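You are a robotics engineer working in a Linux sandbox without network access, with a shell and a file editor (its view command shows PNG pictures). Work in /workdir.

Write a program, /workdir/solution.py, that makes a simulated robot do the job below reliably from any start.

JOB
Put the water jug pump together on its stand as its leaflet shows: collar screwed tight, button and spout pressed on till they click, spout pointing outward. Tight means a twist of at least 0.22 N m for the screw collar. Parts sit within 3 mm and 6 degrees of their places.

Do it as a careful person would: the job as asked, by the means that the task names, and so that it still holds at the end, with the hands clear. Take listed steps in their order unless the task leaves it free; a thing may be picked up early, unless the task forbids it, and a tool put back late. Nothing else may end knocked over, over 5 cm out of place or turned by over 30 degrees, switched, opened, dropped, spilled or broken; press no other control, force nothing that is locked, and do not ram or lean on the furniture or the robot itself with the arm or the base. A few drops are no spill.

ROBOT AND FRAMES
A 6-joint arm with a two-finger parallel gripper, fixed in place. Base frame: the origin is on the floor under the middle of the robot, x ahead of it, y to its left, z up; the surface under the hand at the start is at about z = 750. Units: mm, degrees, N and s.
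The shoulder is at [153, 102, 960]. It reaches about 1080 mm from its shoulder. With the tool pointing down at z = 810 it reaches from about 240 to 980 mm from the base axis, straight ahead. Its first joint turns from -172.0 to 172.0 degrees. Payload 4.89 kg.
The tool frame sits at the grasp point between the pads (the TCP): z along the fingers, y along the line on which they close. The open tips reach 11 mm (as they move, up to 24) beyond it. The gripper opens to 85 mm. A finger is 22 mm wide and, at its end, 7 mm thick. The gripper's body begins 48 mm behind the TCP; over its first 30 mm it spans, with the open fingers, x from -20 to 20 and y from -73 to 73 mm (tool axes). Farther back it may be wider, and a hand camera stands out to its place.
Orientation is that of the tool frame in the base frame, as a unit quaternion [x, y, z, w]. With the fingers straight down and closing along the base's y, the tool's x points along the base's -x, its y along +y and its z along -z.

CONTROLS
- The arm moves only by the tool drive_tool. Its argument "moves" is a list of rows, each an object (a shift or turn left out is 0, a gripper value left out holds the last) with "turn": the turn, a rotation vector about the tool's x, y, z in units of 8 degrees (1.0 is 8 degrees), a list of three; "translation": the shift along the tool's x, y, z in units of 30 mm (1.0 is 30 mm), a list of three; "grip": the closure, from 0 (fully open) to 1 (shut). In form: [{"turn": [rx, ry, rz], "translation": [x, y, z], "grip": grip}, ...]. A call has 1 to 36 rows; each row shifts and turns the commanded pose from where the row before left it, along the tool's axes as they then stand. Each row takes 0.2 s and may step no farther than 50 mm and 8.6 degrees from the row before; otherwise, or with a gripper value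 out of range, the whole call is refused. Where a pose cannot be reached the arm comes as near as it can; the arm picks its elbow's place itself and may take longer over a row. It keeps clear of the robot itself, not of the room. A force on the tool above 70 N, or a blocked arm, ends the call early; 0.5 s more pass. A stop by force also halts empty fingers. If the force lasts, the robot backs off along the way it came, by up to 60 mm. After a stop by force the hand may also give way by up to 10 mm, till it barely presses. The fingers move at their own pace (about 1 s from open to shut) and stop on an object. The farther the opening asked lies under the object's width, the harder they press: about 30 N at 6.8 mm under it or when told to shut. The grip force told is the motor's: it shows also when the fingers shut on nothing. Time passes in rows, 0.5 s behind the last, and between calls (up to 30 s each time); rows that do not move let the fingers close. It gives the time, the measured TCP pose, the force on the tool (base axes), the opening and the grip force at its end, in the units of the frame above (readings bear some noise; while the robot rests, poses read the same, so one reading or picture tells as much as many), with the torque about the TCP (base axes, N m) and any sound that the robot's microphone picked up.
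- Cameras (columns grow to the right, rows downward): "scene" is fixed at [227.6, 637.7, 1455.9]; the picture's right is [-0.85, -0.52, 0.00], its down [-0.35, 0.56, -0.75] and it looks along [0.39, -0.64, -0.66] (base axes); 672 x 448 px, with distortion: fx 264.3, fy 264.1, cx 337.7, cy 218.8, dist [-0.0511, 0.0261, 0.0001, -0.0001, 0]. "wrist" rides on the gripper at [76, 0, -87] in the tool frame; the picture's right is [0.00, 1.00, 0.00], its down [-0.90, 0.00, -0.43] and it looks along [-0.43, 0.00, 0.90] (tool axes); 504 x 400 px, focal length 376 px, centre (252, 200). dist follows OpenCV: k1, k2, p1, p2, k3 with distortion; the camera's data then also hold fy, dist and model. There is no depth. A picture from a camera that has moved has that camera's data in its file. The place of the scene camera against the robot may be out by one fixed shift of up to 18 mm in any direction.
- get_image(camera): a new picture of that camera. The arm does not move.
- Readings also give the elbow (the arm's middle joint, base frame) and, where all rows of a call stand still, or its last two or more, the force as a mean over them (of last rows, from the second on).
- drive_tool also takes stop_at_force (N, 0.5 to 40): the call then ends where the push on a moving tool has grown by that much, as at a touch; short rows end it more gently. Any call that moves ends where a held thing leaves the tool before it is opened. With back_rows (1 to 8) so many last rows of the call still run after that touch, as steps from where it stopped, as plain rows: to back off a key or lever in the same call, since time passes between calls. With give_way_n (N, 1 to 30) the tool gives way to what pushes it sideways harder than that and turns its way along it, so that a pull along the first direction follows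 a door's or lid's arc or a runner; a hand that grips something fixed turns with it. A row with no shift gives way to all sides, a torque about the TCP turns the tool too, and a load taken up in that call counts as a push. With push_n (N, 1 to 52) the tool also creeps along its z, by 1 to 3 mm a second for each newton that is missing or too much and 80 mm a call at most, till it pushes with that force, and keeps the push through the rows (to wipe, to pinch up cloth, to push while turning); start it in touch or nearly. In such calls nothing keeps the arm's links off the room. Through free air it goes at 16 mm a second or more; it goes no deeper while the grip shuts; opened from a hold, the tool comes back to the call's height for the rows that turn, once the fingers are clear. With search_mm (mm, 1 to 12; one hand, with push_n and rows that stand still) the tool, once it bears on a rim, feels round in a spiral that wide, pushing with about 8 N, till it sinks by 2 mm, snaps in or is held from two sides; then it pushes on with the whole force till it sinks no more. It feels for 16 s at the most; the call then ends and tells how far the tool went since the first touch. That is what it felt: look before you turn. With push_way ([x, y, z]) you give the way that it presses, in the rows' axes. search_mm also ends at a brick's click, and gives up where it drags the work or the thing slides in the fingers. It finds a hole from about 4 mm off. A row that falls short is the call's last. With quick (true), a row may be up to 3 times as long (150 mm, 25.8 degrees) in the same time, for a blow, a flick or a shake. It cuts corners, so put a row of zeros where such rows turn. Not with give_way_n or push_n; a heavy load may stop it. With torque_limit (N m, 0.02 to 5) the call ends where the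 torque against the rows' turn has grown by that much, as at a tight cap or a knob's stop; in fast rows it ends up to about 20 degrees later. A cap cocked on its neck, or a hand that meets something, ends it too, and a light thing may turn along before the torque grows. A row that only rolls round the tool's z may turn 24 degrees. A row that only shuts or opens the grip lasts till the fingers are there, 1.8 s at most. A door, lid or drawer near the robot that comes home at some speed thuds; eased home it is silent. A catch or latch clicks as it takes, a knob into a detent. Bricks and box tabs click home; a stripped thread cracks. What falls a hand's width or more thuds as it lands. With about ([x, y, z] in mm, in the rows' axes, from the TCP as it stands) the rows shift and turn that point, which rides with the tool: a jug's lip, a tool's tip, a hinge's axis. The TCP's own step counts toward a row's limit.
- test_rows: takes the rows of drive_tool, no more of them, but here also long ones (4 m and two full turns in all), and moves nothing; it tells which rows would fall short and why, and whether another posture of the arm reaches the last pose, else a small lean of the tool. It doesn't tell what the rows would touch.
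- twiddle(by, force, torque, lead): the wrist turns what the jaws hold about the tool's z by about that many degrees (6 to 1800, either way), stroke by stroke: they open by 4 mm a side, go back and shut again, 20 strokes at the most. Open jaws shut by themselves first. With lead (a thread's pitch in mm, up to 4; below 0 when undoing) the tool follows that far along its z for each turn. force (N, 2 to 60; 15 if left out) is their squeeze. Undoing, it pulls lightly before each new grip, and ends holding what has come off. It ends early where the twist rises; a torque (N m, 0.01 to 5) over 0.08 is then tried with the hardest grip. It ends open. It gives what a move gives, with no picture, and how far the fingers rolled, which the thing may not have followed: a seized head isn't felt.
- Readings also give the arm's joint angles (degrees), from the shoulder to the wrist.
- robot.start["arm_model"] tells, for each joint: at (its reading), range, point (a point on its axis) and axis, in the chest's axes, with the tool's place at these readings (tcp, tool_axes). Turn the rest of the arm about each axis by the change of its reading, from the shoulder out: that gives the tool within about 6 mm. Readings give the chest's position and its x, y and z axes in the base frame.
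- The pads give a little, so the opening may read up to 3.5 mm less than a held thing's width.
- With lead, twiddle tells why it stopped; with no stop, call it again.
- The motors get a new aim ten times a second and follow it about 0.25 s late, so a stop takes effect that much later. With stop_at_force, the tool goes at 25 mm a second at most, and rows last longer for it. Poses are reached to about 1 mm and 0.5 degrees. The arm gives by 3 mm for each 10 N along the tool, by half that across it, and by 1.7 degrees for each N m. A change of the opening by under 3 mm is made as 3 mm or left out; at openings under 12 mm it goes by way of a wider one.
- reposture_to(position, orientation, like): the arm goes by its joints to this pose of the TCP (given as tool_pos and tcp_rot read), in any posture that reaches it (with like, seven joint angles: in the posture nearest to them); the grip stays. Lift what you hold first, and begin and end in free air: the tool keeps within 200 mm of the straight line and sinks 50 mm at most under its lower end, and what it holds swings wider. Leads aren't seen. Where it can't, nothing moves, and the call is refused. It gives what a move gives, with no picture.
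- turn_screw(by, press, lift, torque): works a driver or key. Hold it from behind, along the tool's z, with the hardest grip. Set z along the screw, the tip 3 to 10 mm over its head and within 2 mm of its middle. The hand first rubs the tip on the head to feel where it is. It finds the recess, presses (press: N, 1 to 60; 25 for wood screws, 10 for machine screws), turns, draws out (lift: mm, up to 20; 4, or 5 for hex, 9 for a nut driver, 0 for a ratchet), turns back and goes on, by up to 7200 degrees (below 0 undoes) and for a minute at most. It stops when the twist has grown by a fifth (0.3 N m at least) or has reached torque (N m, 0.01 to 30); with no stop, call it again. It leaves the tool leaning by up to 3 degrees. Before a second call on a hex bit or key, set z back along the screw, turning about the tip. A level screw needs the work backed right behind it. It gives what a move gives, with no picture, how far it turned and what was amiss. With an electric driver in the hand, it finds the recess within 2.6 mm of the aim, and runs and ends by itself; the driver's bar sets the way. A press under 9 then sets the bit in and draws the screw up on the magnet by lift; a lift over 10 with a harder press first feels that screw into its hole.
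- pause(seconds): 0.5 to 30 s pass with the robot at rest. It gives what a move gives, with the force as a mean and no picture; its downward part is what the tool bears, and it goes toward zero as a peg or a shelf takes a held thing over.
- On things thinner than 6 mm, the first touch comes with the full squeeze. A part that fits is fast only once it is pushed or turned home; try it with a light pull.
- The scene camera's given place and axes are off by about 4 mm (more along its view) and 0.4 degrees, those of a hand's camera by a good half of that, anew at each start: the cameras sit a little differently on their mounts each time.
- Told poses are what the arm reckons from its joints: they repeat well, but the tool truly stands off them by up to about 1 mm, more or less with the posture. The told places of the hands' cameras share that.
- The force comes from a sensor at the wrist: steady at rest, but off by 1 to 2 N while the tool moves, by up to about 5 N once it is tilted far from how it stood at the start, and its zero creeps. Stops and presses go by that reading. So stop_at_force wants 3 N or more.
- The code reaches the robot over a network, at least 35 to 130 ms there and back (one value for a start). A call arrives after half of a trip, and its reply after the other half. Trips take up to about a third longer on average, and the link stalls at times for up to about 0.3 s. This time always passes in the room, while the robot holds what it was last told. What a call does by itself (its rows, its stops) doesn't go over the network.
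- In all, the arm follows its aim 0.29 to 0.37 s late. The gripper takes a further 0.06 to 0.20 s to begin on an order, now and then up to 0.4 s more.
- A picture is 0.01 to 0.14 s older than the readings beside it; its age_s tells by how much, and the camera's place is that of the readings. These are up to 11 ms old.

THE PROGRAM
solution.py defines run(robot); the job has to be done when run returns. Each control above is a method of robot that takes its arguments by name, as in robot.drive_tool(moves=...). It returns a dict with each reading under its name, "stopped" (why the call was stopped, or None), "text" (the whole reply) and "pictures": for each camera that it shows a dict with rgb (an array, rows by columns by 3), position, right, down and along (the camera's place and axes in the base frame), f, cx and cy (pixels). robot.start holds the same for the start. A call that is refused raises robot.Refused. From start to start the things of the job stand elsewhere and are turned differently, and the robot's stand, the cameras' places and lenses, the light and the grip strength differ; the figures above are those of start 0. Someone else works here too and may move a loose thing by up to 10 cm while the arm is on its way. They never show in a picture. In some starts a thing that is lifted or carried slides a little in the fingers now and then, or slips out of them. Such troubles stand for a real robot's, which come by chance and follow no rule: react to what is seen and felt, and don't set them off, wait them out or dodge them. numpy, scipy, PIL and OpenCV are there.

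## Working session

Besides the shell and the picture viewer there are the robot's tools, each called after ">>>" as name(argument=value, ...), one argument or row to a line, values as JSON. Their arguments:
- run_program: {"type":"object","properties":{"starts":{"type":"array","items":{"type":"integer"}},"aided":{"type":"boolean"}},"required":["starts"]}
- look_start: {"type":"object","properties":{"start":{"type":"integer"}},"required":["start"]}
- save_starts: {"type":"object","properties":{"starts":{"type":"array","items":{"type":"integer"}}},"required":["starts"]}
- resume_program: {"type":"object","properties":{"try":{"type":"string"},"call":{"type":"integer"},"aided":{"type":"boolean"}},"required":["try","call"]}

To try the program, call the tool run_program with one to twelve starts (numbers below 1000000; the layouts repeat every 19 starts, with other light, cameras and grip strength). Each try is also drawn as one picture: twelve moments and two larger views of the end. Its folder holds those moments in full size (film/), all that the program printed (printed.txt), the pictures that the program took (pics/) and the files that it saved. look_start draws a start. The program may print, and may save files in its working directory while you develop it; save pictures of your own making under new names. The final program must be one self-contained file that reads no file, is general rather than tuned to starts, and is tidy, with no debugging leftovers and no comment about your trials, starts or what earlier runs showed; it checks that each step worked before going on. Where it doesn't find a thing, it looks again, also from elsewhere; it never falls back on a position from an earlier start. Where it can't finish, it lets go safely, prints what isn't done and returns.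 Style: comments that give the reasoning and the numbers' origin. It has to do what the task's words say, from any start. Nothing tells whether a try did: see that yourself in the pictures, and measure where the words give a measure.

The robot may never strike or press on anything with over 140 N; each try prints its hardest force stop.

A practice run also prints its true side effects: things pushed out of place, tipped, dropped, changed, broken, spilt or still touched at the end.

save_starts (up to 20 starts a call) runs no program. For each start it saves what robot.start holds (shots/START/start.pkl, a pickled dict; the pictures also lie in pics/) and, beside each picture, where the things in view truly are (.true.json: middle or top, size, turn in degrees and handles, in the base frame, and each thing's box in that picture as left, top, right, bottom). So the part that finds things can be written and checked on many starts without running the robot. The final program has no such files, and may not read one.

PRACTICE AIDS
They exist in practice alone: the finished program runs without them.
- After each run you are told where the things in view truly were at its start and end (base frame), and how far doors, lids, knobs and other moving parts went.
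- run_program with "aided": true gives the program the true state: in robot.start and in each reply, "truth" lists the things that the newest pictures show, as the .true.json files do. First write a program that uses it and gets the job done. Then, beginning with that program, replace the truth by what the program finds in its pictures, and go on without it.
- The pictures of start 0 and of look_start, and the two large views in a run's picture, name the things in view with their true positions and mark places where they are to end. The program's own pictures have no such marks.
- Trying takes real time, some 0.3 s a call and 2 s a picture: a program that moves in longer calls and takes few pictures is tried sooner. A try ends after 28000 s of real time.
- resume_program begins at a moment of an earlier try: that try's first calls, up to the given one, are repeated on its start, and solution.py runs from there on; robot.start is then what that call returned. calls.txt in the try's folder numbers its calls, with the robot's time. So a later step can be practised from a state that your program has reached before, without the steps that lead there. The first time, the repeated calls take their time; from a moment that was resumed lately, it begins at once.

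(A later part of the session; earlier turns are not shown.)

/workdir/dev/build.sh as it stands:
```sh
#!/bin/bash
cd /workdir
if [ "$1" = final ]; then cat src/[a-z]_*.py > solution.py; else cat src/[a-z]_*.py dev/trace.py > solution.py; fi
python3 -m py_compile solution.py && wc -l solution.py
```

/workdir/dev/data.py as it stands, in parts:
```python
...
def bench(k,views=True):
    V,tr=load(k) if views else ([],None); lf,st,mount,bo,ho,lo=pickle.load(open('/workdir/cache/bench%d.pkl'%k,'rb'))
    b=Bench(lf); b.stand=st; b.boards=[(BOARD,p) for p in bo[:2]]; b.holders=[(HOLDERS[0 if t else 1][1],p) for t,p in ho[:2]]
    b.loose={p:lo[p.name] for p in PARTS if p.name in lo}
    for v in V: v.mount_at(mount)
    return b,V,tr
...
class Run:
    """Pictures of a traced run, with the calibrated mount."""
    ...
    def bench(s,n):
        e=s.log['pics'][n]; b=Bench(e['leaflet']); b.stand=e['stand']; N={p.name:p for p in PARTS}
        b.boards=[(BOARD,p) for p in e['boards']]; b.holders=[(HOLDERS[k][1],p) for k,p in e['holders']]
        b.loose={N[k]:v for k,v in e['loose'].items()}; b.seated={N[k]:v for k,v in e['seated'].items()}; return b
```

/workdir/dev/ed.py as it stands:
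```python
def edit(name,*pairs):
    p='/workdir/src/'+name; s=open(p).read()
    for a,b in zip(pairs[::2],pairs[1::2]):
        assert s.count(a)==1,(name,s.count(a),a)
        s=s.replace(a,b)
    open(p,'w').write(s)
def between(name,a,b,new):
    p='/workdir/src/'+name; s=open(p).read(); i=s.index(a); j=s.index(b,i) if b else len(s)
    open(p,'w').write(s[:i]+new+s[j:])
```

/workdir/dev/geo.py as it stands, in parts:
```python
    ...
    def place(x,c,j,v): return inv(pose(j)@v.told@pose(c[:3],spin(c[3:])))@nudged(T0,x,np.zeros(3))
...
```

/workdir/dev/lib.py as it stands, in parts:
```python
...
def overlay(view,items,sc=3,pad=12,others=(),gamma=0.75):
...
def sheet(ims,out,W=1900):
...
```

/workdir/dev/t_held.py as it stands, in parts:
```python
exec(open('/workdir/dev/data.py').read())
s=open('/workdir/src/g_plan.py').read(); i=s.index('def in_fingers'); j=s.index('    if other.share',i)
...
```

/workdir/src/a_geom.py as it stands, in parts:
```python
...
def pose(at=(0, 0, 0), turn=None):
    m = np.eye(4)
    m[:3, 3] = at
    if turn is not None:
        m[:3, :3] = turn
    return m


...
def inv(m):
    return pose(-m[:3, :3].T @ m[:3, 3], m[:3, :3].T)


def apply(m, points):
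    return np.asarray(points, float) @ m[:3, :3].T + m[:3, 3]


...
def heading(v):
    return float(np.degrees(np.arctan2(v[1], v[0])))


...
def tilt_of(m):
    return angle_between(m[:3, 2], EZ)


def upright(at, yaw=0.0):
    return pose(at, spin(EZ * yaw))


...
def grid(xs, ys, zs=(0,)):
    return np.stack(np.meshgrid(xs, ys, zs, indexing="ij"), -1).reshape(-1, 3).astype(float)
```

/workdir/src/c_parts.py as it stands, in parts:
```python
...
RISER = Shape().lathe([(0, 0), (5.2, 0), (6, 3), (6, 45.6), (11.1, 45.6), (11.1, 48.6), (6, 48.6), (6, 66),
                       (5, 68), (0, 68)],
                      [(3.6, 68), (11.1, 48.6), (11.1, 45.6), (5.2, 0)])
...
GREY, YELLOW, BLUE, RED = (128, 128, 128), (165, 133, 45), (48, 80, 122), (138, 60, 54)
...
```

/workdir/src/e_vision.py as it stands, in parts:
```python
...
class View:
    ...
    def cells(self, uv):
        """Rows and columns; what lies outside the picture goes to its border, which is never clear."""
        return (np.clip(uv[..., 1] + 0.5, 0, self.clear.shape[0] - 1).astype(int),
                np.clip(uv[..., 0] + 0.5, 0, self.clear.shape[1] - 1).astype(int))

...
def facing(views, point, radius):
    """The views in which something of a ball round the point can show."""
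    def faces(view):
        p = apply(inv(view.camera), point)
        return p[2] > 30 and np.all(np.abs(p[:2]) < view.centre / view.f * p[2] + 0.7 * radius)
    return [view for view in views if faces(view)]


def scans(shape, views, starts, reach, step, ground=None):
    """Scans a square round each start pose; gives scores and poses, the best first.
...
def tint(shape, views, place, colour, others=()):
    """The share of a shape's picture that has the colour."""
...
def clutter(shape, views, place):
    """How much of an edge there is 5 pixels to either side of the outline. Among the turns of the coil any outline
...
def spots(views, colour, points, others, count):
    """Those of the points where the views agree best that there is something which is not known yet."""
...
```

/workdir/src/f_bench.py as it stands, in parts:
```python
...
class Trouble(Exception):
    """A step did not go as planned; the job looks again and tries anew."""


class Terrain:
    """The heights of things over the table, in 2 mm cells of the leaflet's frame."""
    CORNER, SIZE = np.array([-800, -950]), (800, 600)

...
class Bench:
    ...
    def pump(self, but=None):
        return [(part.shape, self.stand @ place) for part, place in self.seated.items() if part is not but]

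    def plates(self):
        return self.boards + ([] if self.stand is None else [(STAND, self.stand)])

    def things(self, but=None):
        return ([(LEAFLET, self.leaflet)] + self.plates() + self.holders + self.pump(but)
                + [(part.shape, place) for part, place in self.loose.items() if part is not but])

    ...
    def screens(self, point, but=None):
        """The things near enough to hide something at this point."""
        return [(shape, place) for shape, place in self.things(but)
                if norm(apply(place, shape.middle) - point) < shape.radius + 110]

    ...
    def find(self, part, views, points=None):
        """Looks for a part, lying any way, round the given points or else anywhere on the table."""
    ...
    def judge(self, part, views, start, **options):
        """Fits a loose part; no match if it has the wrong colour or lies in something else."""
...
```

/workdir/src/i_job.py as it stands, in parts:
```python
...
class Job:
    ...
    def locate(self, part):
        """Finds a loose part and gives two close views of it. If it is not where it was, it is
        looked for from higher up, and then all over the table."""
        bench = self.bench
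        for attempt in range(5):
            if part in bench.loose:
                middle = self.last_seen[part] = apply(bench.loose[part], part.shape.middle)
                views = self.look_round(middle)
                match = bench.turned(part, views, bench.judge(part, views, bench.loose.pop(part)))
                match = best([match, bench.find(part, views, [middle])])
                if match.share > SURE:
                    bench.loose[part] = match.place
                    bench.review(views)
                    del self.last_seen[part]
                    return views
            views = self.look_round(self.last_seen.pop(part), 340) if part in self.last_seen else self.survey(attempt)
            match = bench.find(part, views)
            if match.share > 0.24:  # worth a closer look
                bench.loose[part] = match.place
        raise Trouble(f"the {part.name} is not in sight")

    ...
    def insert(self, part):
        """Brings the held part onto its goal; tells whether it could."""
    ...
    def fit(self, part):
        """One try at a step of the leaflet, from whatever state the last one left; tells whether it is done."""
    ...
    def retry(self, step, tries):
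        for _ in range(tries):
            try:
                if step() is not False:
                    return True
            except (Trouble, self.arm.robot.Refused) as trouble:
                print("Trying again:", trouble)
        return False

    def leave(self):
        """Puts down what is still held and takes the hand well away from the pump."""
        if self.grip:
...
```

```bash
cd /workdir && cat > /tmp/e3.py <<'EOF'
import sys; sys.path.insert(0,'/workdir/dev')
from ed import *
edit('f_bench.py','''the job looks again and tries anew."""
''','''the job looks again and tries anew."""


class Lost(Exception):
    """A part is nowhere to be seen, so the job can't go on."""
''')
edit('i_job.py',
"""        for attempt in range(5):
            if part in bench.loose:""","""        for attempt in range(10):
            if part in bench.loose:""",
"""        raise Trouble(f"the {part.name} is not in sight")""","""        raise Lost(f"the {part.name} is not in sight")""",
"""        if part in bench.loose:
            turn = heading((inv(bench.stand) @ bench.loose.pop(part))[:3, 0])
""","""        if part not in bench.seated:
            turn = heading((inv(bench.stand) @ bench.loose.pop(part, bench.stand))[:3, 0])
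""",
"""                print("Trying again:", trouble)
""","""                print("Trying again:", trouble)
            except Lost as trouble:
                print("Giving up:", trouble)
                break
""")
EOF
python3 /tmp/e3.py && dev/build.sh
```

```text
1869 solution.py
```

>>> run_program(
  starts=[126,127,128,129,130,131,132,133,134,135,136,137],
  aided=true,
)

```text
start 126: the program ran to its end; ended at 721 s after 415 calls; force stops 0; side effects: none; picture: runs/038_start126/film.png
truly, at the start (base frame, mm): pump stand middle [625.0, -5.0, 790.0], turned -90.0 degrees; neck bung middle [626.0, 328.0, 763.0], turned 72.0 degrees; pump body middle [445.0, -102.0, 778.0], turned 133.0 degrees; riser tube middle [626.0, 400.0, 784.0], turned 10.0 degrees; valve ring middle [733.0, 40.0, 757.0], turned 3.0 degrees; pump spring middle [474.0, 49.0, 782.0], turned 61.0 degrees; pump bellows middle [612.0, -166.0, 790.0], turned 102.0 degrees; screw collar middle [448.0, -233.0, 760.0], turned -1.0 degrees; press button middle [531.0, -346.0, 767.0], turned 128.0 degrees; pump spout middle [679.0, -290.0, 808.0], turned -91.0 degrees; spout board middle [624.0, -255.0, 764.0], turned -91.0 degrees; pump leaflet middle [870.0, -9.0, 883.0], turned -88.0 degrees
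truly, at the end (base frame, mm): pump stand middle [625.0, -5.0, 790.0], turned -90.0 degrees; pump body middle [625.0, -12.0, 821.0], turned -91.0 degrees; pump bellows middle [626.0, 10.0, 876.0], turned 117.0 degrees; screw collar middle [625.0, 9.0, 847.0], turned -158.0 degrees; press button middle [626.0, 10.0, 908.0], turned 172.0 degrees; pump spout middle [624.0, -88.0, 866.0], turned -92.0 degrees; pump parts board middle [615.0, 215.0, 770.0], turned -90.0 degrees; pump leaflet middle [870.0, -9.0, 883.0], turned -88.0 degrees
The pump is together.

start 127: the program ran to its end; ended at 796 s after 453 calls; force stops 0; side effects: none; picture: runs/038_start127/film.png
truly, at the start (base frame, mm): pump stand middle [613.0, 83.0, 790.0], turned -84.0 degrees; neck bung middle [499.0, 400.0, 764.0], turned 93.0 degrees; pump body middle [557.0, 257.0, 786.0], turned -6.0 degrees; riser tube middle [577.0, 493.0, 784.0], turned -96.0 degrees; valve ring middle [404.0, 232.0, 757.0], turned -40.0 degrees; pump spring middle [715.0, 496.0, 782.0], turned -104.0 degrees; pump bellows middle [632.0, -323.0, 782.0], turned 56.0 degrees; screw collar middle [585.0, -73.0, 768.0], turned -163.0 degrees; press button middle [479.0, -193.0, 759.0], turned -89.0 degrees; pump spout middle [670.0, -199.0, 808.0], turned -90.0 degrees; pump parts board middle [604.0, 307.0, 770.0], turned -91.0 degrees
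truly, at the end (base frame, mm): pump stand middle [613.0, 83.0, 790.0], turned -84.0 degrees; pump body middle [614.0, 76.0, 821.0], turned -85.0 degrees; pump bellows middle [612.0, 97.0, 876.0], turned 101.0 degrees; screw collar middle [612.0, 97.0, 847.0], turned 27.0 degrees; press button middle [612.0, 97.0, 908.0], turned -50.0 degrees; pump spout middle [621.0, 0.0, 866.0], turned -85.0 degrees; pump parts board middle [604.0, 307.0, 770.0], turned -91.0 degrees; pump leaflet middle [866.0, 104.0, 883.0], turned -93.0 degrees; spout board middle [615.0, -165.0, 764.0], turned -90.0 degrees
Trying again: the riser tube slipped out of the fingers
Trying again: the press button slipped out of the fingers
The pump is together.

start 128: the program ran to its end; ended at 804 s after 462 calls; force stops 0; side effects: none; picture: runs/038_start128/film.png
truly, at the start (base frame, mm): pump stand middle [652.0, 84.0, 790.0], turned -96.0 degrees; neck bung middle [683.0, 525.0, 758.0], turned 90.0 degrees; pump body middle [568.0, 265.0, 786.0], turned 96.0 degrees; riser tube middle [438.0, 277.0, 784.0], turned 75.0 degrees; valve ring middle [780.0, 328.0, 757.0], turned 76.0 degrees; pump spring middle [497.0, 161.0, 782.0], turned -57.0 degrees; pump bellows middle [531.0, -226.0, 790.0], turned -80.0 degrees; screw collar middle [419.0, -186.0, 760.0], turned 152.0 degrees; press button middle [458.0, -87.0, 759.0], turned -167.0 degrees; pump spout middle [670.0, -199.0, 808.0], turned -90.0 degrees; pump parts board middle [615.0, 315.0, 770.0], turned -90.0 degrees
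truly, at the end (base frame, mm): pump stand middle [652.0, 84.0, 790.0], turned -96.0 degrees; pump body middle [651.0, 78.0, 821.0], turned -96.0 degrees; pump bellows middle [652.0, 98.0, 876.0], turned -54.0 degrees; screw collar middle [653.0, 98.0, 847.0], turned 11.0 degrees; press button middle [652.0, 98.0, 908.0], turned -151.0 degrees; pump spout middle [642.0, 2.0, 866.0], turned -97.0 degrees; pump leaflet middle [876.0, 86.0, 883.0], turned -91.0 degrees; pump parts board middle [615.0, 315.0, 770.0], turned -90.0 degrees; spout board middle [615.0, -165.0, 764.0], turned -90.0 degrees
Trying again: the press button is no longer where it was
The pump is together.

start 129: the program ran to its end; ended at 775 s after 429 calls; force stops 0; side effects: none; picture: runs/038_start129/film.png
truly, at the start (base frame, mm): pump stand middle [702.0, 122.0, 790.0], turned -98.0 degrees; neck bung middle [811.0, 492.0, 758.0], turned 49.0 degrees; pump body middle [531.0, 311.0, 781.0], turned 145.0 degrees; riser tube middle [733.0, 563.0, 784.0], turned 142.0 degrees; valve ring middle [629.0, 540.0, 757.0], turned -17.0 degrees; pump spring middle [664.0, 404.0, 790.0], turned 47.0 degrees; pump bellows middle [617.0, -60.0, 790.0], turned 36.0 degrees; screw collar middle [842.0, -134.0, 760.0], turned -91.0 degrees; press button middle [621.0, -170.0, 767.0], turned 85.0 degrees; pump spout middle [698.0, -133.0, 808.0], turned -90.0 degrees; spout board middle [644.0, -99.0, 764.0], turned -90.0 degrees
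truly, at the end (base frame, mm): pump stand middle [702.0, 122.0, 790.0], turned -98.0 degrees; pump body middle [700.0, 116.0, 821.0], turned -98.0 degrees; pump bellows middle [703.0, 137.0, 876.0], turned 57.0 degrees; screw collar middle [703.0, 136.0, 847.0], turned 144.0 degrees; press button middle [703.0, 137.0, 908.0], turned 115.0 degrees; pump spout middle [689.0, 40.0, 866.0], turned -99.0 degrees; pump leaflet middle [923.0, 151.0, 883.0], turned -90.0 degrees; spout board middle [644.0, -99.0, 764.0], turned -90.0 degrees; pump parts board middle [665.0, 365.0, 770.0], turned -90.0 degrees
The pump is together.

start 130: the program ran to its end; ended at 707 s after 399 calls; force stops 0; side effects: none; picture: runs/038_start130/film.png
truly, at the start (base frame, mm): pump stand middle [629.0, -81.0, 790.0], turned -92.0 degrees; neck bung middle [461.0, 75.0, 758.0], turned 88.0 degrees; pump body middle [469.0, -49.0, 778.0], turned 23.0 degrees; riser tube middle [702.0, 50.0, 792.0], turned -141.0 degrees; valve ring middle [613.0, 333.0, 757.0], turned -54.0 degrees; pump spring middle [712.0, 228.0, 790.0], turned 136.0 degrees; pump bellows middle [673.0, -506.0, 782.0], turned -142.0 degrees; screw collar middle [491.0, -224.0, 764.0], turned -129.0 degrees; press button middle [693.0, -256.0, 767.0], turned 69.0 degrees; pump spout middle [670.0, -349.0, 808.0], turned -90.0 degrees; pump parts board middle [624.0, 142.0, 770.0], turned -86.0 degrees; pump leaflet middle [848.0, -69.0, 883.0], turned -92.0 degrees; spout board middle [615.0, -315.0, 764.0], turned -90.0 degrees
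truly, at the end (base frame, mm): pump stand middle [629.0, -81.0, 790.0], turned -92.0 degrees; pump body middle [629.0, -87.0, 821.0], turned -93.0 degrees; pump bellows middle [629.0, -67.0, 876.0], turned -112.0 degrees; screw collar middle [630.0, -67.0, 847.0], turned 29.0 degrees; press button middle [629.0, -67.0, 908.0], turned 98.0 degrees; pump spout middle [624.0, -164.0, 866.0], turned -94.0 degrees; pump leaflet middle [848.0, -69.0, 883.0], turned -92.0 degrees; pump parts board middle [624.0, 142.0, 770.0], turned -86.0 degrees; spout board middle [615.0, -315.0, 764.0], turned -90.0 degrees
The pump is together.

start 131: the program ran to its end; ended at 395 s after 229 calls; force stops 0; side effects: none; picture: runs/038_start131/film.png
truly, at the start (base frame, mm): pump stand middle [725.0, -5.0, 790.0], turned -90.0 degrees; neck bung middle [757.0, 180.0, 766.0], turned 14.0 degrees; pump body middle [602.0, 318.0, 783.0], turned -139.0 degrees; riser tube middle [788.0, 291.0, 792.0], turned -143.0 degrees; valve ring middle [737.0, 344.0, 757.0], turned 35.0 degrees; pump spring middle [565.0, 151.0, 782.0], turned 68.0 degrees; pump bellows middle [676.0, -358.0, 790.0], turned 2.0 degrees; screw collar middle [665.0, -177.0, 765.0], turned -21.0 degrees; press button middle [555.0, -334.0, 759.0], turned 145.0 degrees; pump spout middle [783.0, -325.0, 808.0], turned -90.0 degrees
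truly, at the end (base frame, mm): pump stand middle [725.0, -5.0, 790.0], turned -90.0 degrees; neck bung middle [725.0, 10.0, 815.0], turned -58.0 degrees; pump body middle [725.0, -10.0, 822.0], turned -92.0 degrees; riser tube middle [788.0, 291.0, 792.0], turned -143.0 degrees; valve ring middle [737.0, 344.0, 757.0], turned 35.0 degrees; pump spring middle [565.0, 151.0, 782.0], turned 68.0 degrees; pump bellows middle [676.0, -358.0, 790.0], turned 2.0 degrees; screw collar middle [665.0, -177.0, 765.0], turned -21.0 degrees; press button middle [555.0, -334.0, 759.0], turned 145.0 degrees; pump spout middle [783.0, -325.0, 808.0], turned -90.0 degrees; pump parts board middle [715.0, 215.0, 770.0], turned -90.0 degrees; pump leaflet middle [965.0, -21.0, 883.0], turned -91.0 degrees
Trying again: the fingers did not close on the riser tube
Trying again: the riser tube is no longer where it was
Trying again: the fingers did not close on the riser tube
Trying again: the riser tube is no longer where it was
Trying again: no free way
Trying again: no free way
Trying again: no free way
Trying again: no free way
Trying again: no free way
Trying again: no free way
Trying again: no free way
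Trying again: no free way
Trying again: no free way
Trying again: no free way
Not done: riser tube, valve ring, pump spring, pump bellows, screw collar, press button, pump spout

start 132: the program ran to its end; ended at 714 s after 409 calls; force stops 0; side effects: none; picture: runs/038_start132/film.png
truly, at the start (base frame, mm): pump stand middle [606.0, 75.0, 790.0], turned -92.0 degrees; neck bung middle [741.0, 452.0, 758.0], turned 156.0 degrees; pump body middle [669.0, 328.0, 786.0], turned -5.0 degrees; riser tube middle [366.0, 260.0, 784.0], turned 101.0 degrees; valve ring middle [525.0, 223.0, 761.0], turned 98.0 degrees; pump spring middle [728.0, 147.0, 782.0], turned 75.0 degrees; pump bellows middle [757.0, -66.0, 782.0], turned 107.0 degrees; screw collar middle [607.0, -211.0, 768.0], turned -65.0 degrees; press button middle [468.0, -330.0, 759.0], turned 38.0 degrees; pump spout middle [670.0, -199.0, 808.0], turned -90.0 degrees; spout board middle [615.0, -165.0, 764.0], turned -90.0 degrees
truly, at the end (base frame, mm): pump stand middle [606.0, 75.0, 790.0], turned -92.0 degrees; pump body middle [606.0, 69.0, 821.0], turned -91.0 degrees; pump bellows middle [606.0, 91.0, 876.0], turned 68.0 degrees; screw collar middle [606.0, 90.0, 847.0], turned 126.0 degrees; press button middle [606.0, 91.0, 908.0], turned 85.0 degrees; pump spout middle [605.0, -7.0, 866.0], turned -91.0 degrees; pump leaflet middle [867.0, 73.0, 883.0], turned -89.0 degrees; pump parts board middle [629.0, 309.0, 770.0], turned -87.0 degrees; spout board middle [615.0, -165.0, 764.0], turned -90.0 degrees
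The pump is together.

start 133: the program ran to its end; ended at 730 s after 399 calls; force stops 0; side effects: none; picture: runs/038_start133/film.png
truly, at the start (base frame, mm): pump stand middle [641.0, -75.0, 790.0], turned -71.0 degrees; neck bung middle [615.0, 273.0, 762.0], turned 123.0 degrees; pump body middle [733.0, 245.0, 787.0], turned 148.0 degrees; riser tube middle [626.0, 349.0, 784.0], turned -124.0 degrees; valve ring middle [563.0, 118.0, 765.0], turned -31.0 degrees; pump spring middle [478.0, 191.0, 782.0], turned -27.0 degrees; pump bellows middle [587.0, -401.0, 790.0], turned 161.0 degrees; screw collar middle [745.0, -361.0, 766.0], turned -79.0 degrees; press button middle [468.0, -260.0, 759.0], turned -175.0 degrees; pump spout middle [688.0, -345.0, 808.0], turned -85.0 degrees; spout board middle [630.0, -315.0, 764.0], turned -85.0 degrees
truly, at the end (base frame, mm): pump stand middle [641.0, -75.0, 790.0], turned -71.0 degrees; pump body middle [643.0, -81.0, 821.0], turned -69.0 degrees; pump bellows middle [635.0, -61.0, 876.0], turned -167.0 degrees; screw collar middle [636.0, -61.0, 847.0], turned 83.0 degrees; press button middle [635.0, -61.0, 908.0], turned -143.0 degrees; pump spout middle [670.0, -152.0, 866.0], turned -70.0 degrees; pump parts board middle [636.0, 159.0, 770.0], turned -90.0 degrees; pump leaflet middle [875.0, -61.0, 883.0], turned -92.0 degrees
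Trying again: the riser tube slid in the fingers
The pump is together.

start 134: the program ran to its end; ended at 770 s after 423 calls; force stops 0; side effects: none; picture: runs/038_start134/film.png
truly, at the start (base frame, mm): pump stand middle [686.0, 79.0, 790.0], turned -98.0 degrees; neck bung middle [527.0, 85.0, 758.0], turned 107.0 degrees; pump body middle [650.0, 383.0, 786.0], turned 101.0 degrees; riser tube middle [555.0, 217.0, 784.0], turned 100.0 degrees; valve ring middle [497.0, 236.0, 757.0], turned 24.0 degrees; pump spring middle [895.0, 406.0, 782.0], turned 128.0 degrees; pump bellows middle [483.0, -38.0, 782.0], turned 11.0 degrees; screw collar middle [651.0, -294.0, 764.0], turned 93.0 degrees; press button middle [891.0, -312.0, 759.0], turned -65.0 degrees; pump spout middle [712.0, -207.0, 808.0], turned -93.0 degrees; pump parts board middle [665.0, 315.0, 770.0], turned -90.0 degrees; pump leaflet middle [893.0, 68.0, 883.0], turned -90.0 degrees
truly, at the end (base frame, mm): pump stand middle [686.0, 79.0, 790.0], turned -98.0 degrees; pump body middle [685.0, 73.0, 821.0], turned -97.0 degrees; pump bellows middle [688.0, 93.0, 876.0], turned 26.0 degrees; screw collar middle [688.0, 93.0, 847.0], turned -2.0 degrees; press button middle [688.0, 93.0, 908.0], turned -34.0 degrees; pump spout middle [675.0, -3.0, 866.0], turned -99.0 degrees; pump leaflet middle [893.0, 68.0, 883.0], turned -90.0 degrees; pump parts board middle [665.0, 315.0, 770.0], turned -90.0 degrees; spout board middle [659.0, -171.0, 764.0], turned -93.0 degrees
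Trying again: the pump body slipped out of the fingers
The pump is together.

start 135: the program ran to its end; ended at 719 s after 401 calls; force stops 0; side effects: none; picture: runs/038_start135/film.png
truly, at the start (base frame, mm): pump stand middle [700.0, -170.0, 790.0], turned -95.0 degrees; neck bung middle [537.0, -13.0, 758.0], turned -179.0 degrees; pump body middle [612.0, 182.0, 780.0], turned 160.0 degrees; riser tube middle [824.0, 207.0, 784.0], turned -16.0 degrees; valve ring middle [746.0, 155.0, 765.0], turned -24.0 degrees; pump spring middle [821.0, 39.0, 790.0], turned -46.0 degrees; pump bellows middle [678.0, -424.0, 790.0], turned -154.0 degrees; screw collar middle [544.0, -425.0, 760.0], turned -173.0 degrees; press button middle [674.0, -514.0, 767.0], turned -15.0 degrees; pump spout middle [770.0, -449.0, 808.0], turned -90.0 degrees
truly, at the end (base frame, mm): pump stand middle [700.0, -170.0, 790.0], turned -95.0 degrees; pump body middle [700.0, -176.0, 821.0], turned -94.0 degrees; pump bellows middle [702.0, -156.0, 876.0], turned -124.0 degrees; screw collar middle [702.0, -155.0, 847.0], turned 31.0 degrees; press button middle [702.0, -156.0, 908.0], turned 16.0 degrees; pump spout middle [694.0, -252.0, 866.0], turned -96.0 degrees; pump parts board middle [724.0, 75.0, 770.0], turned -91.0 degrees; pump leaflet middle [967.0, -185.0, 883.0], turned -93.0 degrees
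The pump is together.

start 136: the program ran to its end; ended at 1079 s after 631 calls; force stops 0; side effects: none; picture: runs/038_start136/film.png
truly, at the start (base frame, mm): pump stand middle [650.0, 76.0, 790.0], turned -87.0 degrees; neck bung middle [510.0, 392.0, 764.0], turned -143.0 degrees; pump body middle [478.0, 281.0, 778.0], turned 7.0 degrees; riser tube middle [812.0, 358.0, 784.0], turned -99.0 degrees; valve ring middle [660.0, 280.0, 765.0], turned 14.0 degrees; pump spring middle [497.0, 65.0, 782.0], turned -138.0 degrees; pump bellows middle [466.0, 142.0, 782.0], turned 23.0 degrees; screw collar middle [529.0, -267.0, 765.0], turned -29.0 degrees; press button middle [440.0, -76.0, 759.0], turned 62.0 degrees; pump spout middle [676.0, -211.0, 808.0], turned -92.0 degrees; pump parts board middle [615.0, 315.0, 770.0], turned -90.0 degrees; pump leaflet middle [857.0, 67.0, 883.0], turned -87.0 degrees
truly, at the end (base frame, mm): pump stand middle [650.0, 76.0, 790.0], turned -87.0 degrees; pump body middle [650.0, 69.0, 821.0], turned -87.0 degrees; pump bellows middle [649.0, 89.0, 876.0], turned 5.0 degrees; screw collar middle [649.0, 90.0, 847.0], turned 179.0 degrees; press button middle [649.0, 89.0, 908.0], turned 75.0 degrees; pump spout middle [653.0, -7.0, 866.0], turned -89.0 degrees; pump leaflet middle [857.0, 67.0, 883.0], turned -87.0 degrees; pump parts board middle [615.0, 315.0, 770.0], turned -90.0 degrees; spout board middle [623.0, -174.0, 764.0], turned -92.0 degrees
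Trying again: the riser tube slipped out of the fingers
Trying again: the riser tube slipped out of the fingers
Trying again: the fingers did not close on the screw collar
The pump is together.

start 137: the program ran to its end; ended at 734 s after 430 calls; force stops 0; side effects: none; picture: runs/038_start137/film.png
truly, at the start (base frame, mm): pump stand middle [694.0, -214.0, 790.0], turned -88.0 degrees; neck bung middle [736.0, 156.0, 758.0], turned -77.0 degrees; pump body middle [529.0, 9.0, 781.0], turned -129.0 degrees; riser tube middle [678.0, -30.0, 792.0], turned 106.0 degrees; valve ring middle [920.0, 41.0, 757.0], turned -105.0 degrees; pump spring middle [508.0, -131.0, 782.0], turned -60.0 degrees; pump bellows middle [548.0, -224.0, 782.0], turned 7.0 degrees; screw collar middle [571.0, -661.0, 760.0], turned 96.0 degrees; press button middle [527.0, -455.0, 759.0], turned -165.0 degrees; pump spout middle [738.0, -470.0, 808.0], turned -88.0 degrees; spout board middle [682.0, -437.0, 764.0], turned -88.0 degrees
truly, at the end (base frame, mm): pump stand middle [694.0, -214.0, 790.0], turned -88.0 degrees; pump body middle [694.0, -220.0, 821.0], turned -87.0 degrees; pump bellows middle [693.0, -199.0, 876.0], turned 10.0 degrees; screw collar middle [693.0, -199.0, 847.0], turned -39.0 degrees; press button middle [693.0, -199.0, 908.0], turned -133.0 degrees; pump spout middle [698.0, -296.0, 866.0], turned -87.0 degrees; pump leaflet middle [914.0, -219.0, 883.0], turned -89.0 degrees; pump parts board middle [665.0, 15.0, 770.0], turned -90.0 degrees
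Trying again: the pump bellows is no longer where it was
The pump is together.
```

```bash
cd /workdir && sed -n 1,200p runs/038_start131/trace.txt | cut -c1-230 | head -90
```

```text
   0   0    0 > explore 
   4   2    1   find_leaflet  [965.3 -21.  750. ] t0.0 y-91
  25  12    2   survey  10
  35  16   40 explore  stand [724.6  10.8 750. ] t0.0 y-90 mount [ 1.3  0.3 -4.2] boards 2 missing []
  35  16   40 > fit neck bung
  42  18   41   locate neck bung [756.7 180.6 757.8] t0.4 y0 ERR [-0.3  0.6 -0.2] tilt 0/0
  50  19   41   take neck bung gap 52.4 force 36 slant 0 pose [4. 0. 0. 4.]
  52  20   42   in_fingers [ 0.2  0.2 -0.3] [-0.1 -0.3 -0. ] 0.84 ERR [-0.2  0.3  0.3] tilt 0/0
  56  21   42   in_fingers [ 0.3  0.  -0.3] [0.  0.1 0. ] 0.88 ERR [-0.9 -0.   0.5] tilt 0/0
  58  22   42   in_fingers [ 0.1  0.  -0.2] [-0.   0.1  0. ] 0.89 ERR [-0.   0.3  0.1] tilt 0/0
  60  22   42   insert neck bung True at [-0.4 -0.4 62.4] t0.3 y30
  68  24   43   inspect neck bung -0.2 [ 0.7  0.8 56.8] t0.0 y30 ERR [-0.7  0.1 -0.2] tilt 0/0
  68  24   43 fit neck bung True
  68  24   43 > fit pump body
  75  26   47   locate pump body [619.4 328.1 754.6] t8.5 y-139 ERR [-0.6 -0.   0.3] tilt 8/8
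  83  27   50   take pump body gap 49.7 force 36 slant 0 pose [22.  1. -8. 41.]
  85  28   50   in_fingers [-0.1  0.3 -0.6] [-0.1  0.1 -0.1] 0.72 ERR [-0.9  0.1  0.4] tilt 8/8
  89  29   51   in_fingers [ 0.1  0.  -0.1] [-0.   0.1  0. ] 0.71 ERR [-0.5  0.1  1.2] tilt 0/0
  91  30   51   in_fingers [-0. -0. -0.] [-0.  -0.1 -0.1] 0.70 ERR [-0.8  0.4  0.8] tilt 0/0
  94  30   51   drive 4 False tcp [725.   11.1 850.5] F [0.9, -0.6, 1.0] T [0.08, 0.09, -0.01] gap 49.1/36.5 stopped in row 4: the force on the tool changed by as much a []
  94  30   51   insert pump body True at [-0.6  0.7 42.4] t0.2 y0
 101  32   53   inspect pump body 0.1 [-0.5  0.8 43.1] t0.0 y-2 ERR [-0.5  0.6 -0.5] tilt 0/0
 101  32   53 fit pump body True
 101  32   53 > fit riser tube
 108  34   54   find riser tube 0.31 [441.1 561.7 754.6] t86.7 y-0
 120  38   58   find riser tube 0.30 [291.  414.  758.5] t89.2 y90
 132  42   64   find riser tube 0.33 [290.6 260.7 765.6] t90.7 y90
 144  46   69   locate riser tube [287.3 461.8 757. ] t89.2 y90 ERR [-500.8  204.8  -34.6] tilt 89/0
 154  47   69   ! take riser tube Trouble('the fingers did not close on the riser tube')
 154  47   69 ! fit riser tube Trouble('the fingers did not close on the riser tube')
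 154  47   69 > fit riser tube
 163  49   70   find riser tube 0.31 [282.9 503.  764.6] t93.9 y91
 175  53   73   find riser tube 0.36 [284.  285.3 761.1] t74.9 y96
 175  53   73   locate riser tube [284.  285.3 761.1] t74.9 y96 ERR [-507.5   26.9  -22. ] tilt 75/0
 180  54   74   ! take riser tube Trouble('the riser tube is no longer where it was')
 180  54   74 ! fit riser tube Trouble('the riser tube is no longer where it was')
 180  54   74 > fit riser tube
 189  56   74   find riser tube 0.42 [288.2 354.3 756.3] t90.0 y62
 189  56   74   locate riser tube [288.2 354.3 756.3] t90.0 y62 ERR [-499.8   29.3  -35.7] tilt 90/0
 199  57   74   ! take riser tube Trouble('the fingers did not close on the riser tube')
 199  57   74 ! fit riser tube Trouble('the fingers did not close on the riser tube')
 199  57   74 > fit riser tube
 208  59   75   find riser tube 0.37 [285.4 307.4 758.5] t74.0 y96
 208  59   75   locate riser tube [285.4 307.4 758.5] t74.0 y96 ERR [-505.3   49.   -24.2] tilt 74/0
 213  60   76   ! take riser tube Trouble('the riser tube is no longer where it was')
 213  60   76 ! fit riser tube Trouble('the riser tube is no longer where it was')
 213  60   76 > fit riser tube
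 222  62   76   find riser tube 0.31 [225.6 320.2 762.7] t92.7 y-180
 227  64   81   ! locate riser tube Trouble('no free way')
 227  64   81   ! take riser tube Trouble('no free way')
 227  64   81 ! fit riser tube Trouble('no free way')
 227  64   81 > fit riser tube
 227  64   81   ! locate riser tube Trouble('no free way')
 227  64   81   ! take riser tube Trouble('no free way')
 227  64   81 ! fit riser tube Trouble('no free way')
 227  64   81 > fit riser tube
 227  64   81   ! locate riser tube Trouble('no free way')
 227  64   81   ! take riser tube Trouble('no free way')
 227  64   81 ! fit riser tube Trouble('no free way')
 227  64   81 > fit riser tube
 227  64   81   ! locate riser tube Trouble('no free way')
 227  64   81   ! take riser tube Trouble('no free way')
 227  64   81 ! fit riser tube Trouble('no free way')
 227  64   81 > fit riser tube
 227  64   81   ! locate riser tube Trouble('no free way')
 227  64   81   ! take riser tube Trouble('no free way')
 227  64   81 ! fit riser tube Trouble('no free way')
 227  64   81 > fit riser tube
 227  64   81   ! locate riser tube Trouble('no free way')
 227  64   81   ! take riser tube Trouble('no free way')
 227  64   81 ! fit riser tube Trouble('no free way')
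 227  64   81 > fit riser tube
 227  64   81   ! locate riser tube Trouble('no free way')
 227  64   81   ! take riser tube Trouble('no free way')
 227  64   81 ! fit riser tube Trouble('no free way')
 227  64   81 > fit riser tube
 227  64   82   ! locate riser tube Trouble('no free way')
 227  64   82   ! take riser tube Trouble('no free way')
 227  64   82 ! fit riser tube Trouble('no free way')
 227  64   82 > fit riser tube
 227  64   82   ! locate riser tube Trouble('no free way')
 227  64   82   ! take riser tube Trouble('no free way')
 227  64   82 ! fit riser tube Trouble('no free way')
 227  64   82 > fit riser tube
 227  64   82   ! locate riser tube Trouble('no free way')
 227  64   82   ! take riser tube Trouble('no free way')
 227  64   82 ! fit riser tube Trouble('no free way')
 229  64   82 end
```

View /workdir/runs/038_start131/film.png

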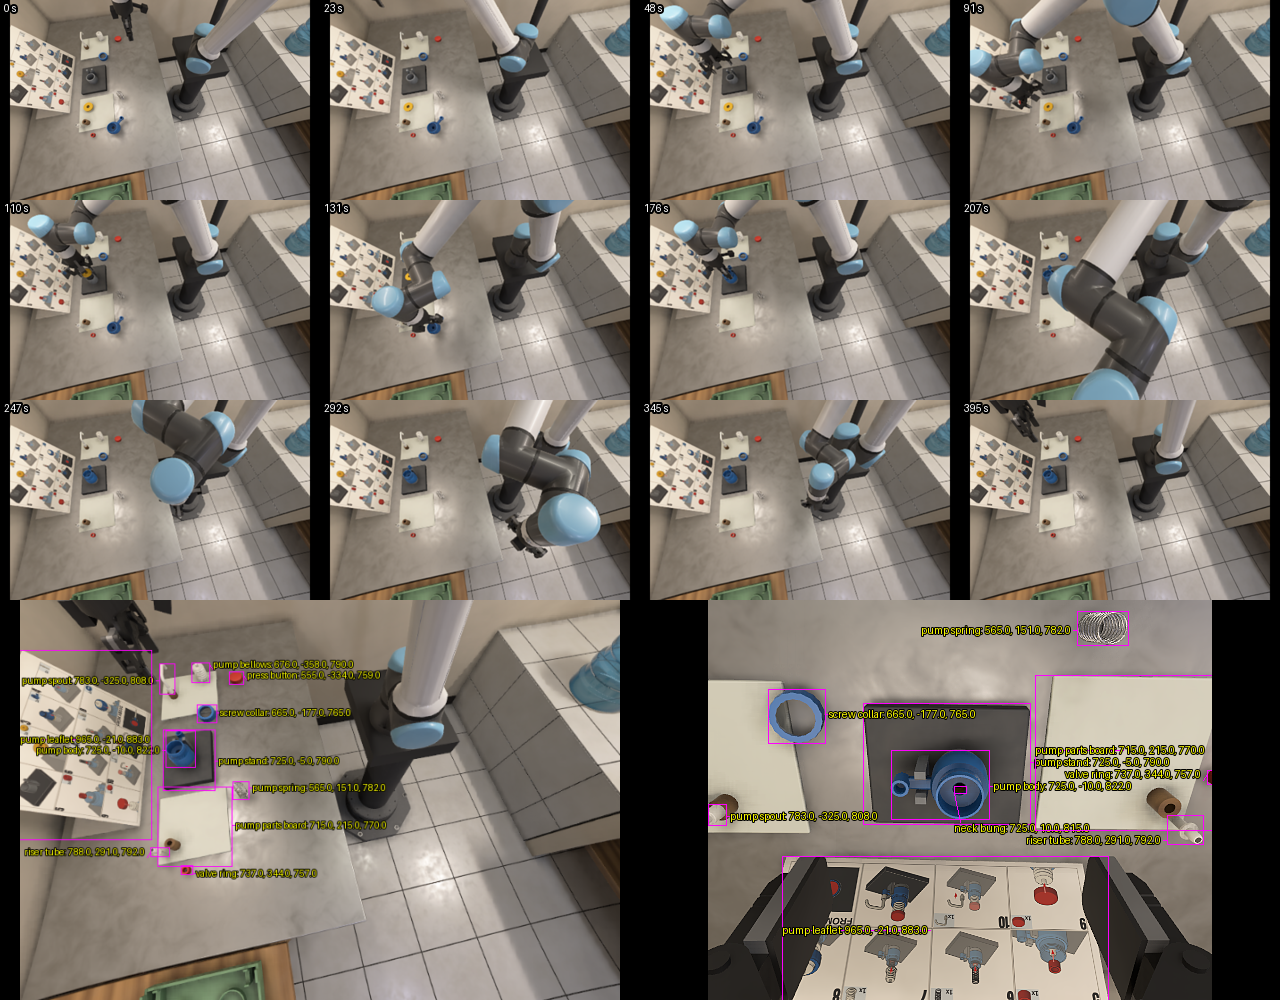

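```bash
cd /workdir && cat > /tmp/q.py <<'EOF'
exec(open('/workdir/dev/data.py').read())
R=Run('038_start131'); V=[R(n) for n in range(3,13)]; b=R.bench(17)
print({p.name:(v[:3,3].round(),round(tilt_of(v))) for p,v in b.loose.items()})
true=upright((788,291,758))
m=b.judge(riser,V,true); print('judge',m.share,m.count, m.place is not None and m.place[:3,3])
m2=fit(RISER,facing(V,true[:3,3],40),true,others=b.screens(true[:3,3],riser)); print(m2.share,m2.count,m2.place[:3,3],tilt_of(m2.place),'clutter',clutter(RISER,V,m2.place),'tint',tint(RISER,V,m2.place,GREY,b.screens(true[:3,3],riser)))
ph=b.loose.pop(riser); m3=b.judge(riser,V,ph); print('phantom',m3.share,m3.count,clutter(RISER,V,m3.place))
everywhere = apply(b.leaflet, grid(range(-570, 571, 6), range(-760, 100, 6), (15, 45)))
print(np.array(spots(V,GREY,everywhere,b.things(riser),24)).round())
ims=[overlay(v,[(RISER,m2.place)],sc=4,pad=30) for v in facing(V,true[:3,3],40)]+[overlay(v,[(RISER,m3.place)],sc=4,pad=30) for v in facing(V,ph[:3,3],40)]
for n in (45,46,55,56):
    bb=R.bench(47 if n<50 else 57); ims.append(overlay(R(n),[(RISER,bb.loose[riser])],sc=2,pad=30))
sheet(ims,'/workdir/pics/a.png')
EOF
OMP_NUM_THREADS=1 python3 /tmp/q.py
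```

```text
{'pump body': (array([619., 328., 757.]), 8), 'screw collar': (array([ 663., -178.,  758.]), 11), 'neck bung': (array([756., 180., 760.]), 2), 'press button': (array([ 554., -332.,  751.]), 2), 'valve ring': (array([736., 343., 752.]), 1), 'pump spout': (array([ 782., -289.,  768.]), 3), 'pump bellows': (array([ 676., -357.,  752.]), 1), 'pump spring': (array([565., 149., 749.]), 4), 'riser tube': (array([498., 550., 775.]), 94)}
judge 0.7030134065172328 314 [787.23 290.69 760.78]
0.7030134065172328 314 [787.23 290.69 760.78] 0.770049527115957 clutter 0.32228495687286135 tint 0.9963456898265415
phantom 0.5943548527861063 96 0.10206772536919252
[[ 789.  289.  795.]
 [ 608.  -85.  765.]
 [ 587.   53.  765.]
 [ 733. -118.  765.]
 [ 548.  -66.  765.]
 [ 606. -157.  765.]
 [ 753.  290.  765.]
 [ 551.   66.  765.]
 [ 589. -121.  765.]
 [ 584.  -55.  765.]
 [ 622.   46.  765.]
 [ 592.   17.  795.]
 [ 494.  547.  795.]
 [ 752.  218.  765.]
 [ 591. -313.  765.]
 [ 820.  312.  765.]
 [ 575.   95.  765.]
 [ 578.  215.  795.]
 [ 629.   94.  765.]
 [ 621.   -8.  765.]
 [ 765. -317.  765.]
 [ 620.  -50.  765.]
 [ 607.  467.  765.]
 [ 716. -364.  765.]]
```

View /workdir/pics/a.png

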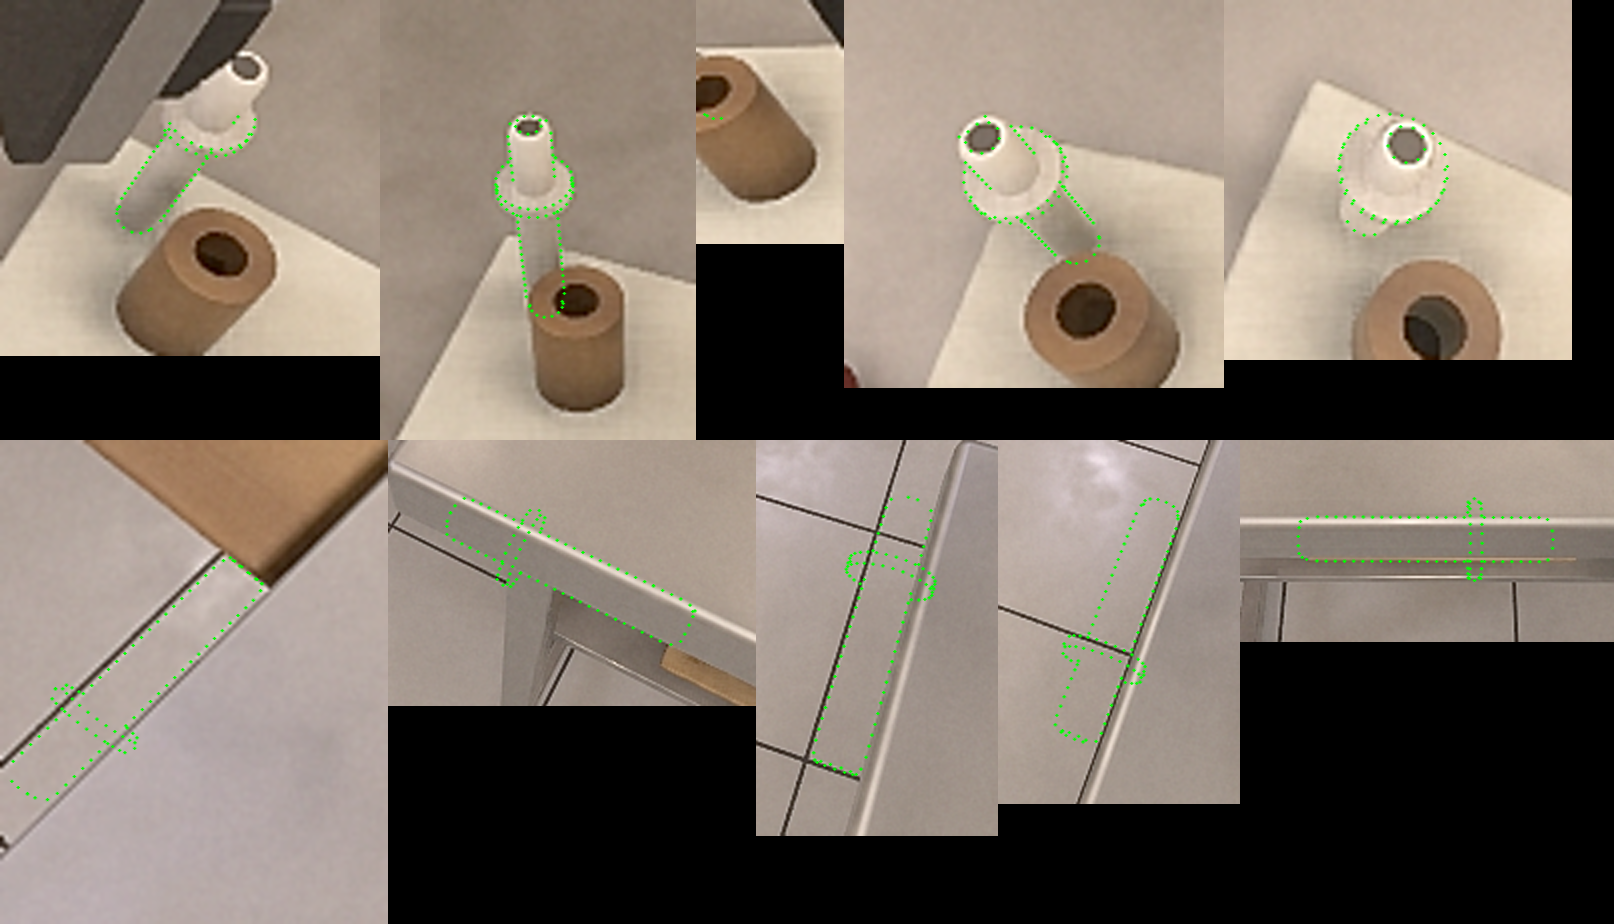

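```bash
cd /workdir && cat > /tmp/q.py <<'EOF'
exec(open('/workdir/dev/data.py').read())
R=Run('038_start131'); V=[R(n) for n in range(3,13)]; b=R.bench(17)
b.loose.pop(riser); part=riser; shape=RISER
print([p[:3,3] for _,p in b.boards],[heading(p[:3,0]) for _,p in b.boards],[p[:3,3] for _,p in b.holders])
beds = Terrain(b.leaflet, b.plates() + b.pump())
for point in ([789,289,795],[494,547,795]):
  starts = [pose(point, rest) @ pose(-shape.middle) for rest in part.rests]
  for score, place in scans(shape, V, starts, 28, 4, lambda p: beds.tops[beds.cells(p)])[:8]:
    m=b.judge(part,V,place); print('%.2f'%score,place[:3,3],round(tilt_of(place)),'%.2f'%m.share,m.count,m.count and m.place[:3,3], m.count and clutter(shape,V,m.place))
m=b.find(riser,V); print(m.share,m.place[:3,3])
EOF
OMP_NUM_THREADS=1 python3 /tmp/q.py
```

```text
[array([714.43, 216.34, 750.  ]), array([ 726.9 , -290.  ,  750.04])] [-89.86365179078399, -89.60771756285446] [array([764.46, 270.39, 749.98]), array([ 782.1 , -289.15,  750.03])]
0.27 [784.74 299.17 760.54] 45 0.37 307 [789.44 301.41 758.39] 0.3322291397616398
0.25 [799.51 312.27 758.79] 22 0.49 283 [797.23 303.97 766.99] 0.4326610037680038
0.25 [790.49 297.73 813.65] 158 0.37 254 [791.4  294.27 814.3 ] 0.32060664260593014
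0.24 [804.28 249.76 762.58] 68 0.32 356 [806.48 254.83 758.13] 0.2774829334059306
0.24 [805.   299.   760.96] 90 0.00 0 0 0
0.24 [792.07 279.77 760.54] 45 0.31 317 [792.34 279.73 765.28] 0.34963797863259394
0.24 [805.   251.   760.96] 90 0.00 0 0 0
0.23 [789.   289.   757.97] 0 0.70 315 [787.25 290.68 760.78] 0.3220495410481739
0.32 [452.   559.   760.96] 90 0.50 101 [452.23 558.34 764.36] 0.16461941723994505
0.32 [496.73 548.47 780.09] 112 0.54 101 [498.   550.5  774.77] 0.10313663878709994
0.31 [500.   559.   760.96] 90 0.52 98 [498.21 556.51 766.54] 0.10787922601266739
0.29 [445.77 564.   752.57] 45 0.36 104 [438.23 560.23 759.11] 0.22638117490557885
0.28 [493.74 565.17 752.57] 45 0.44 101 [496.95 563.23 757.01] 0.22667769176917002
0.27 [496.73 561.53 754.6 ] 68 0.44 108 [496.95 559.   762.64] 0.13817475708568733
0.27 [453.3  546.22 780.09] 112 0.48 103 [453.94 544.75 782.53] 0.19879495545691508
0.27 [437.3  567.78 754.6 ] 68 0.49 101 [431.9  556.67 765.96] 0.12360731532697782
0.5382977184783708 [497.99 550.48 774.81]
```

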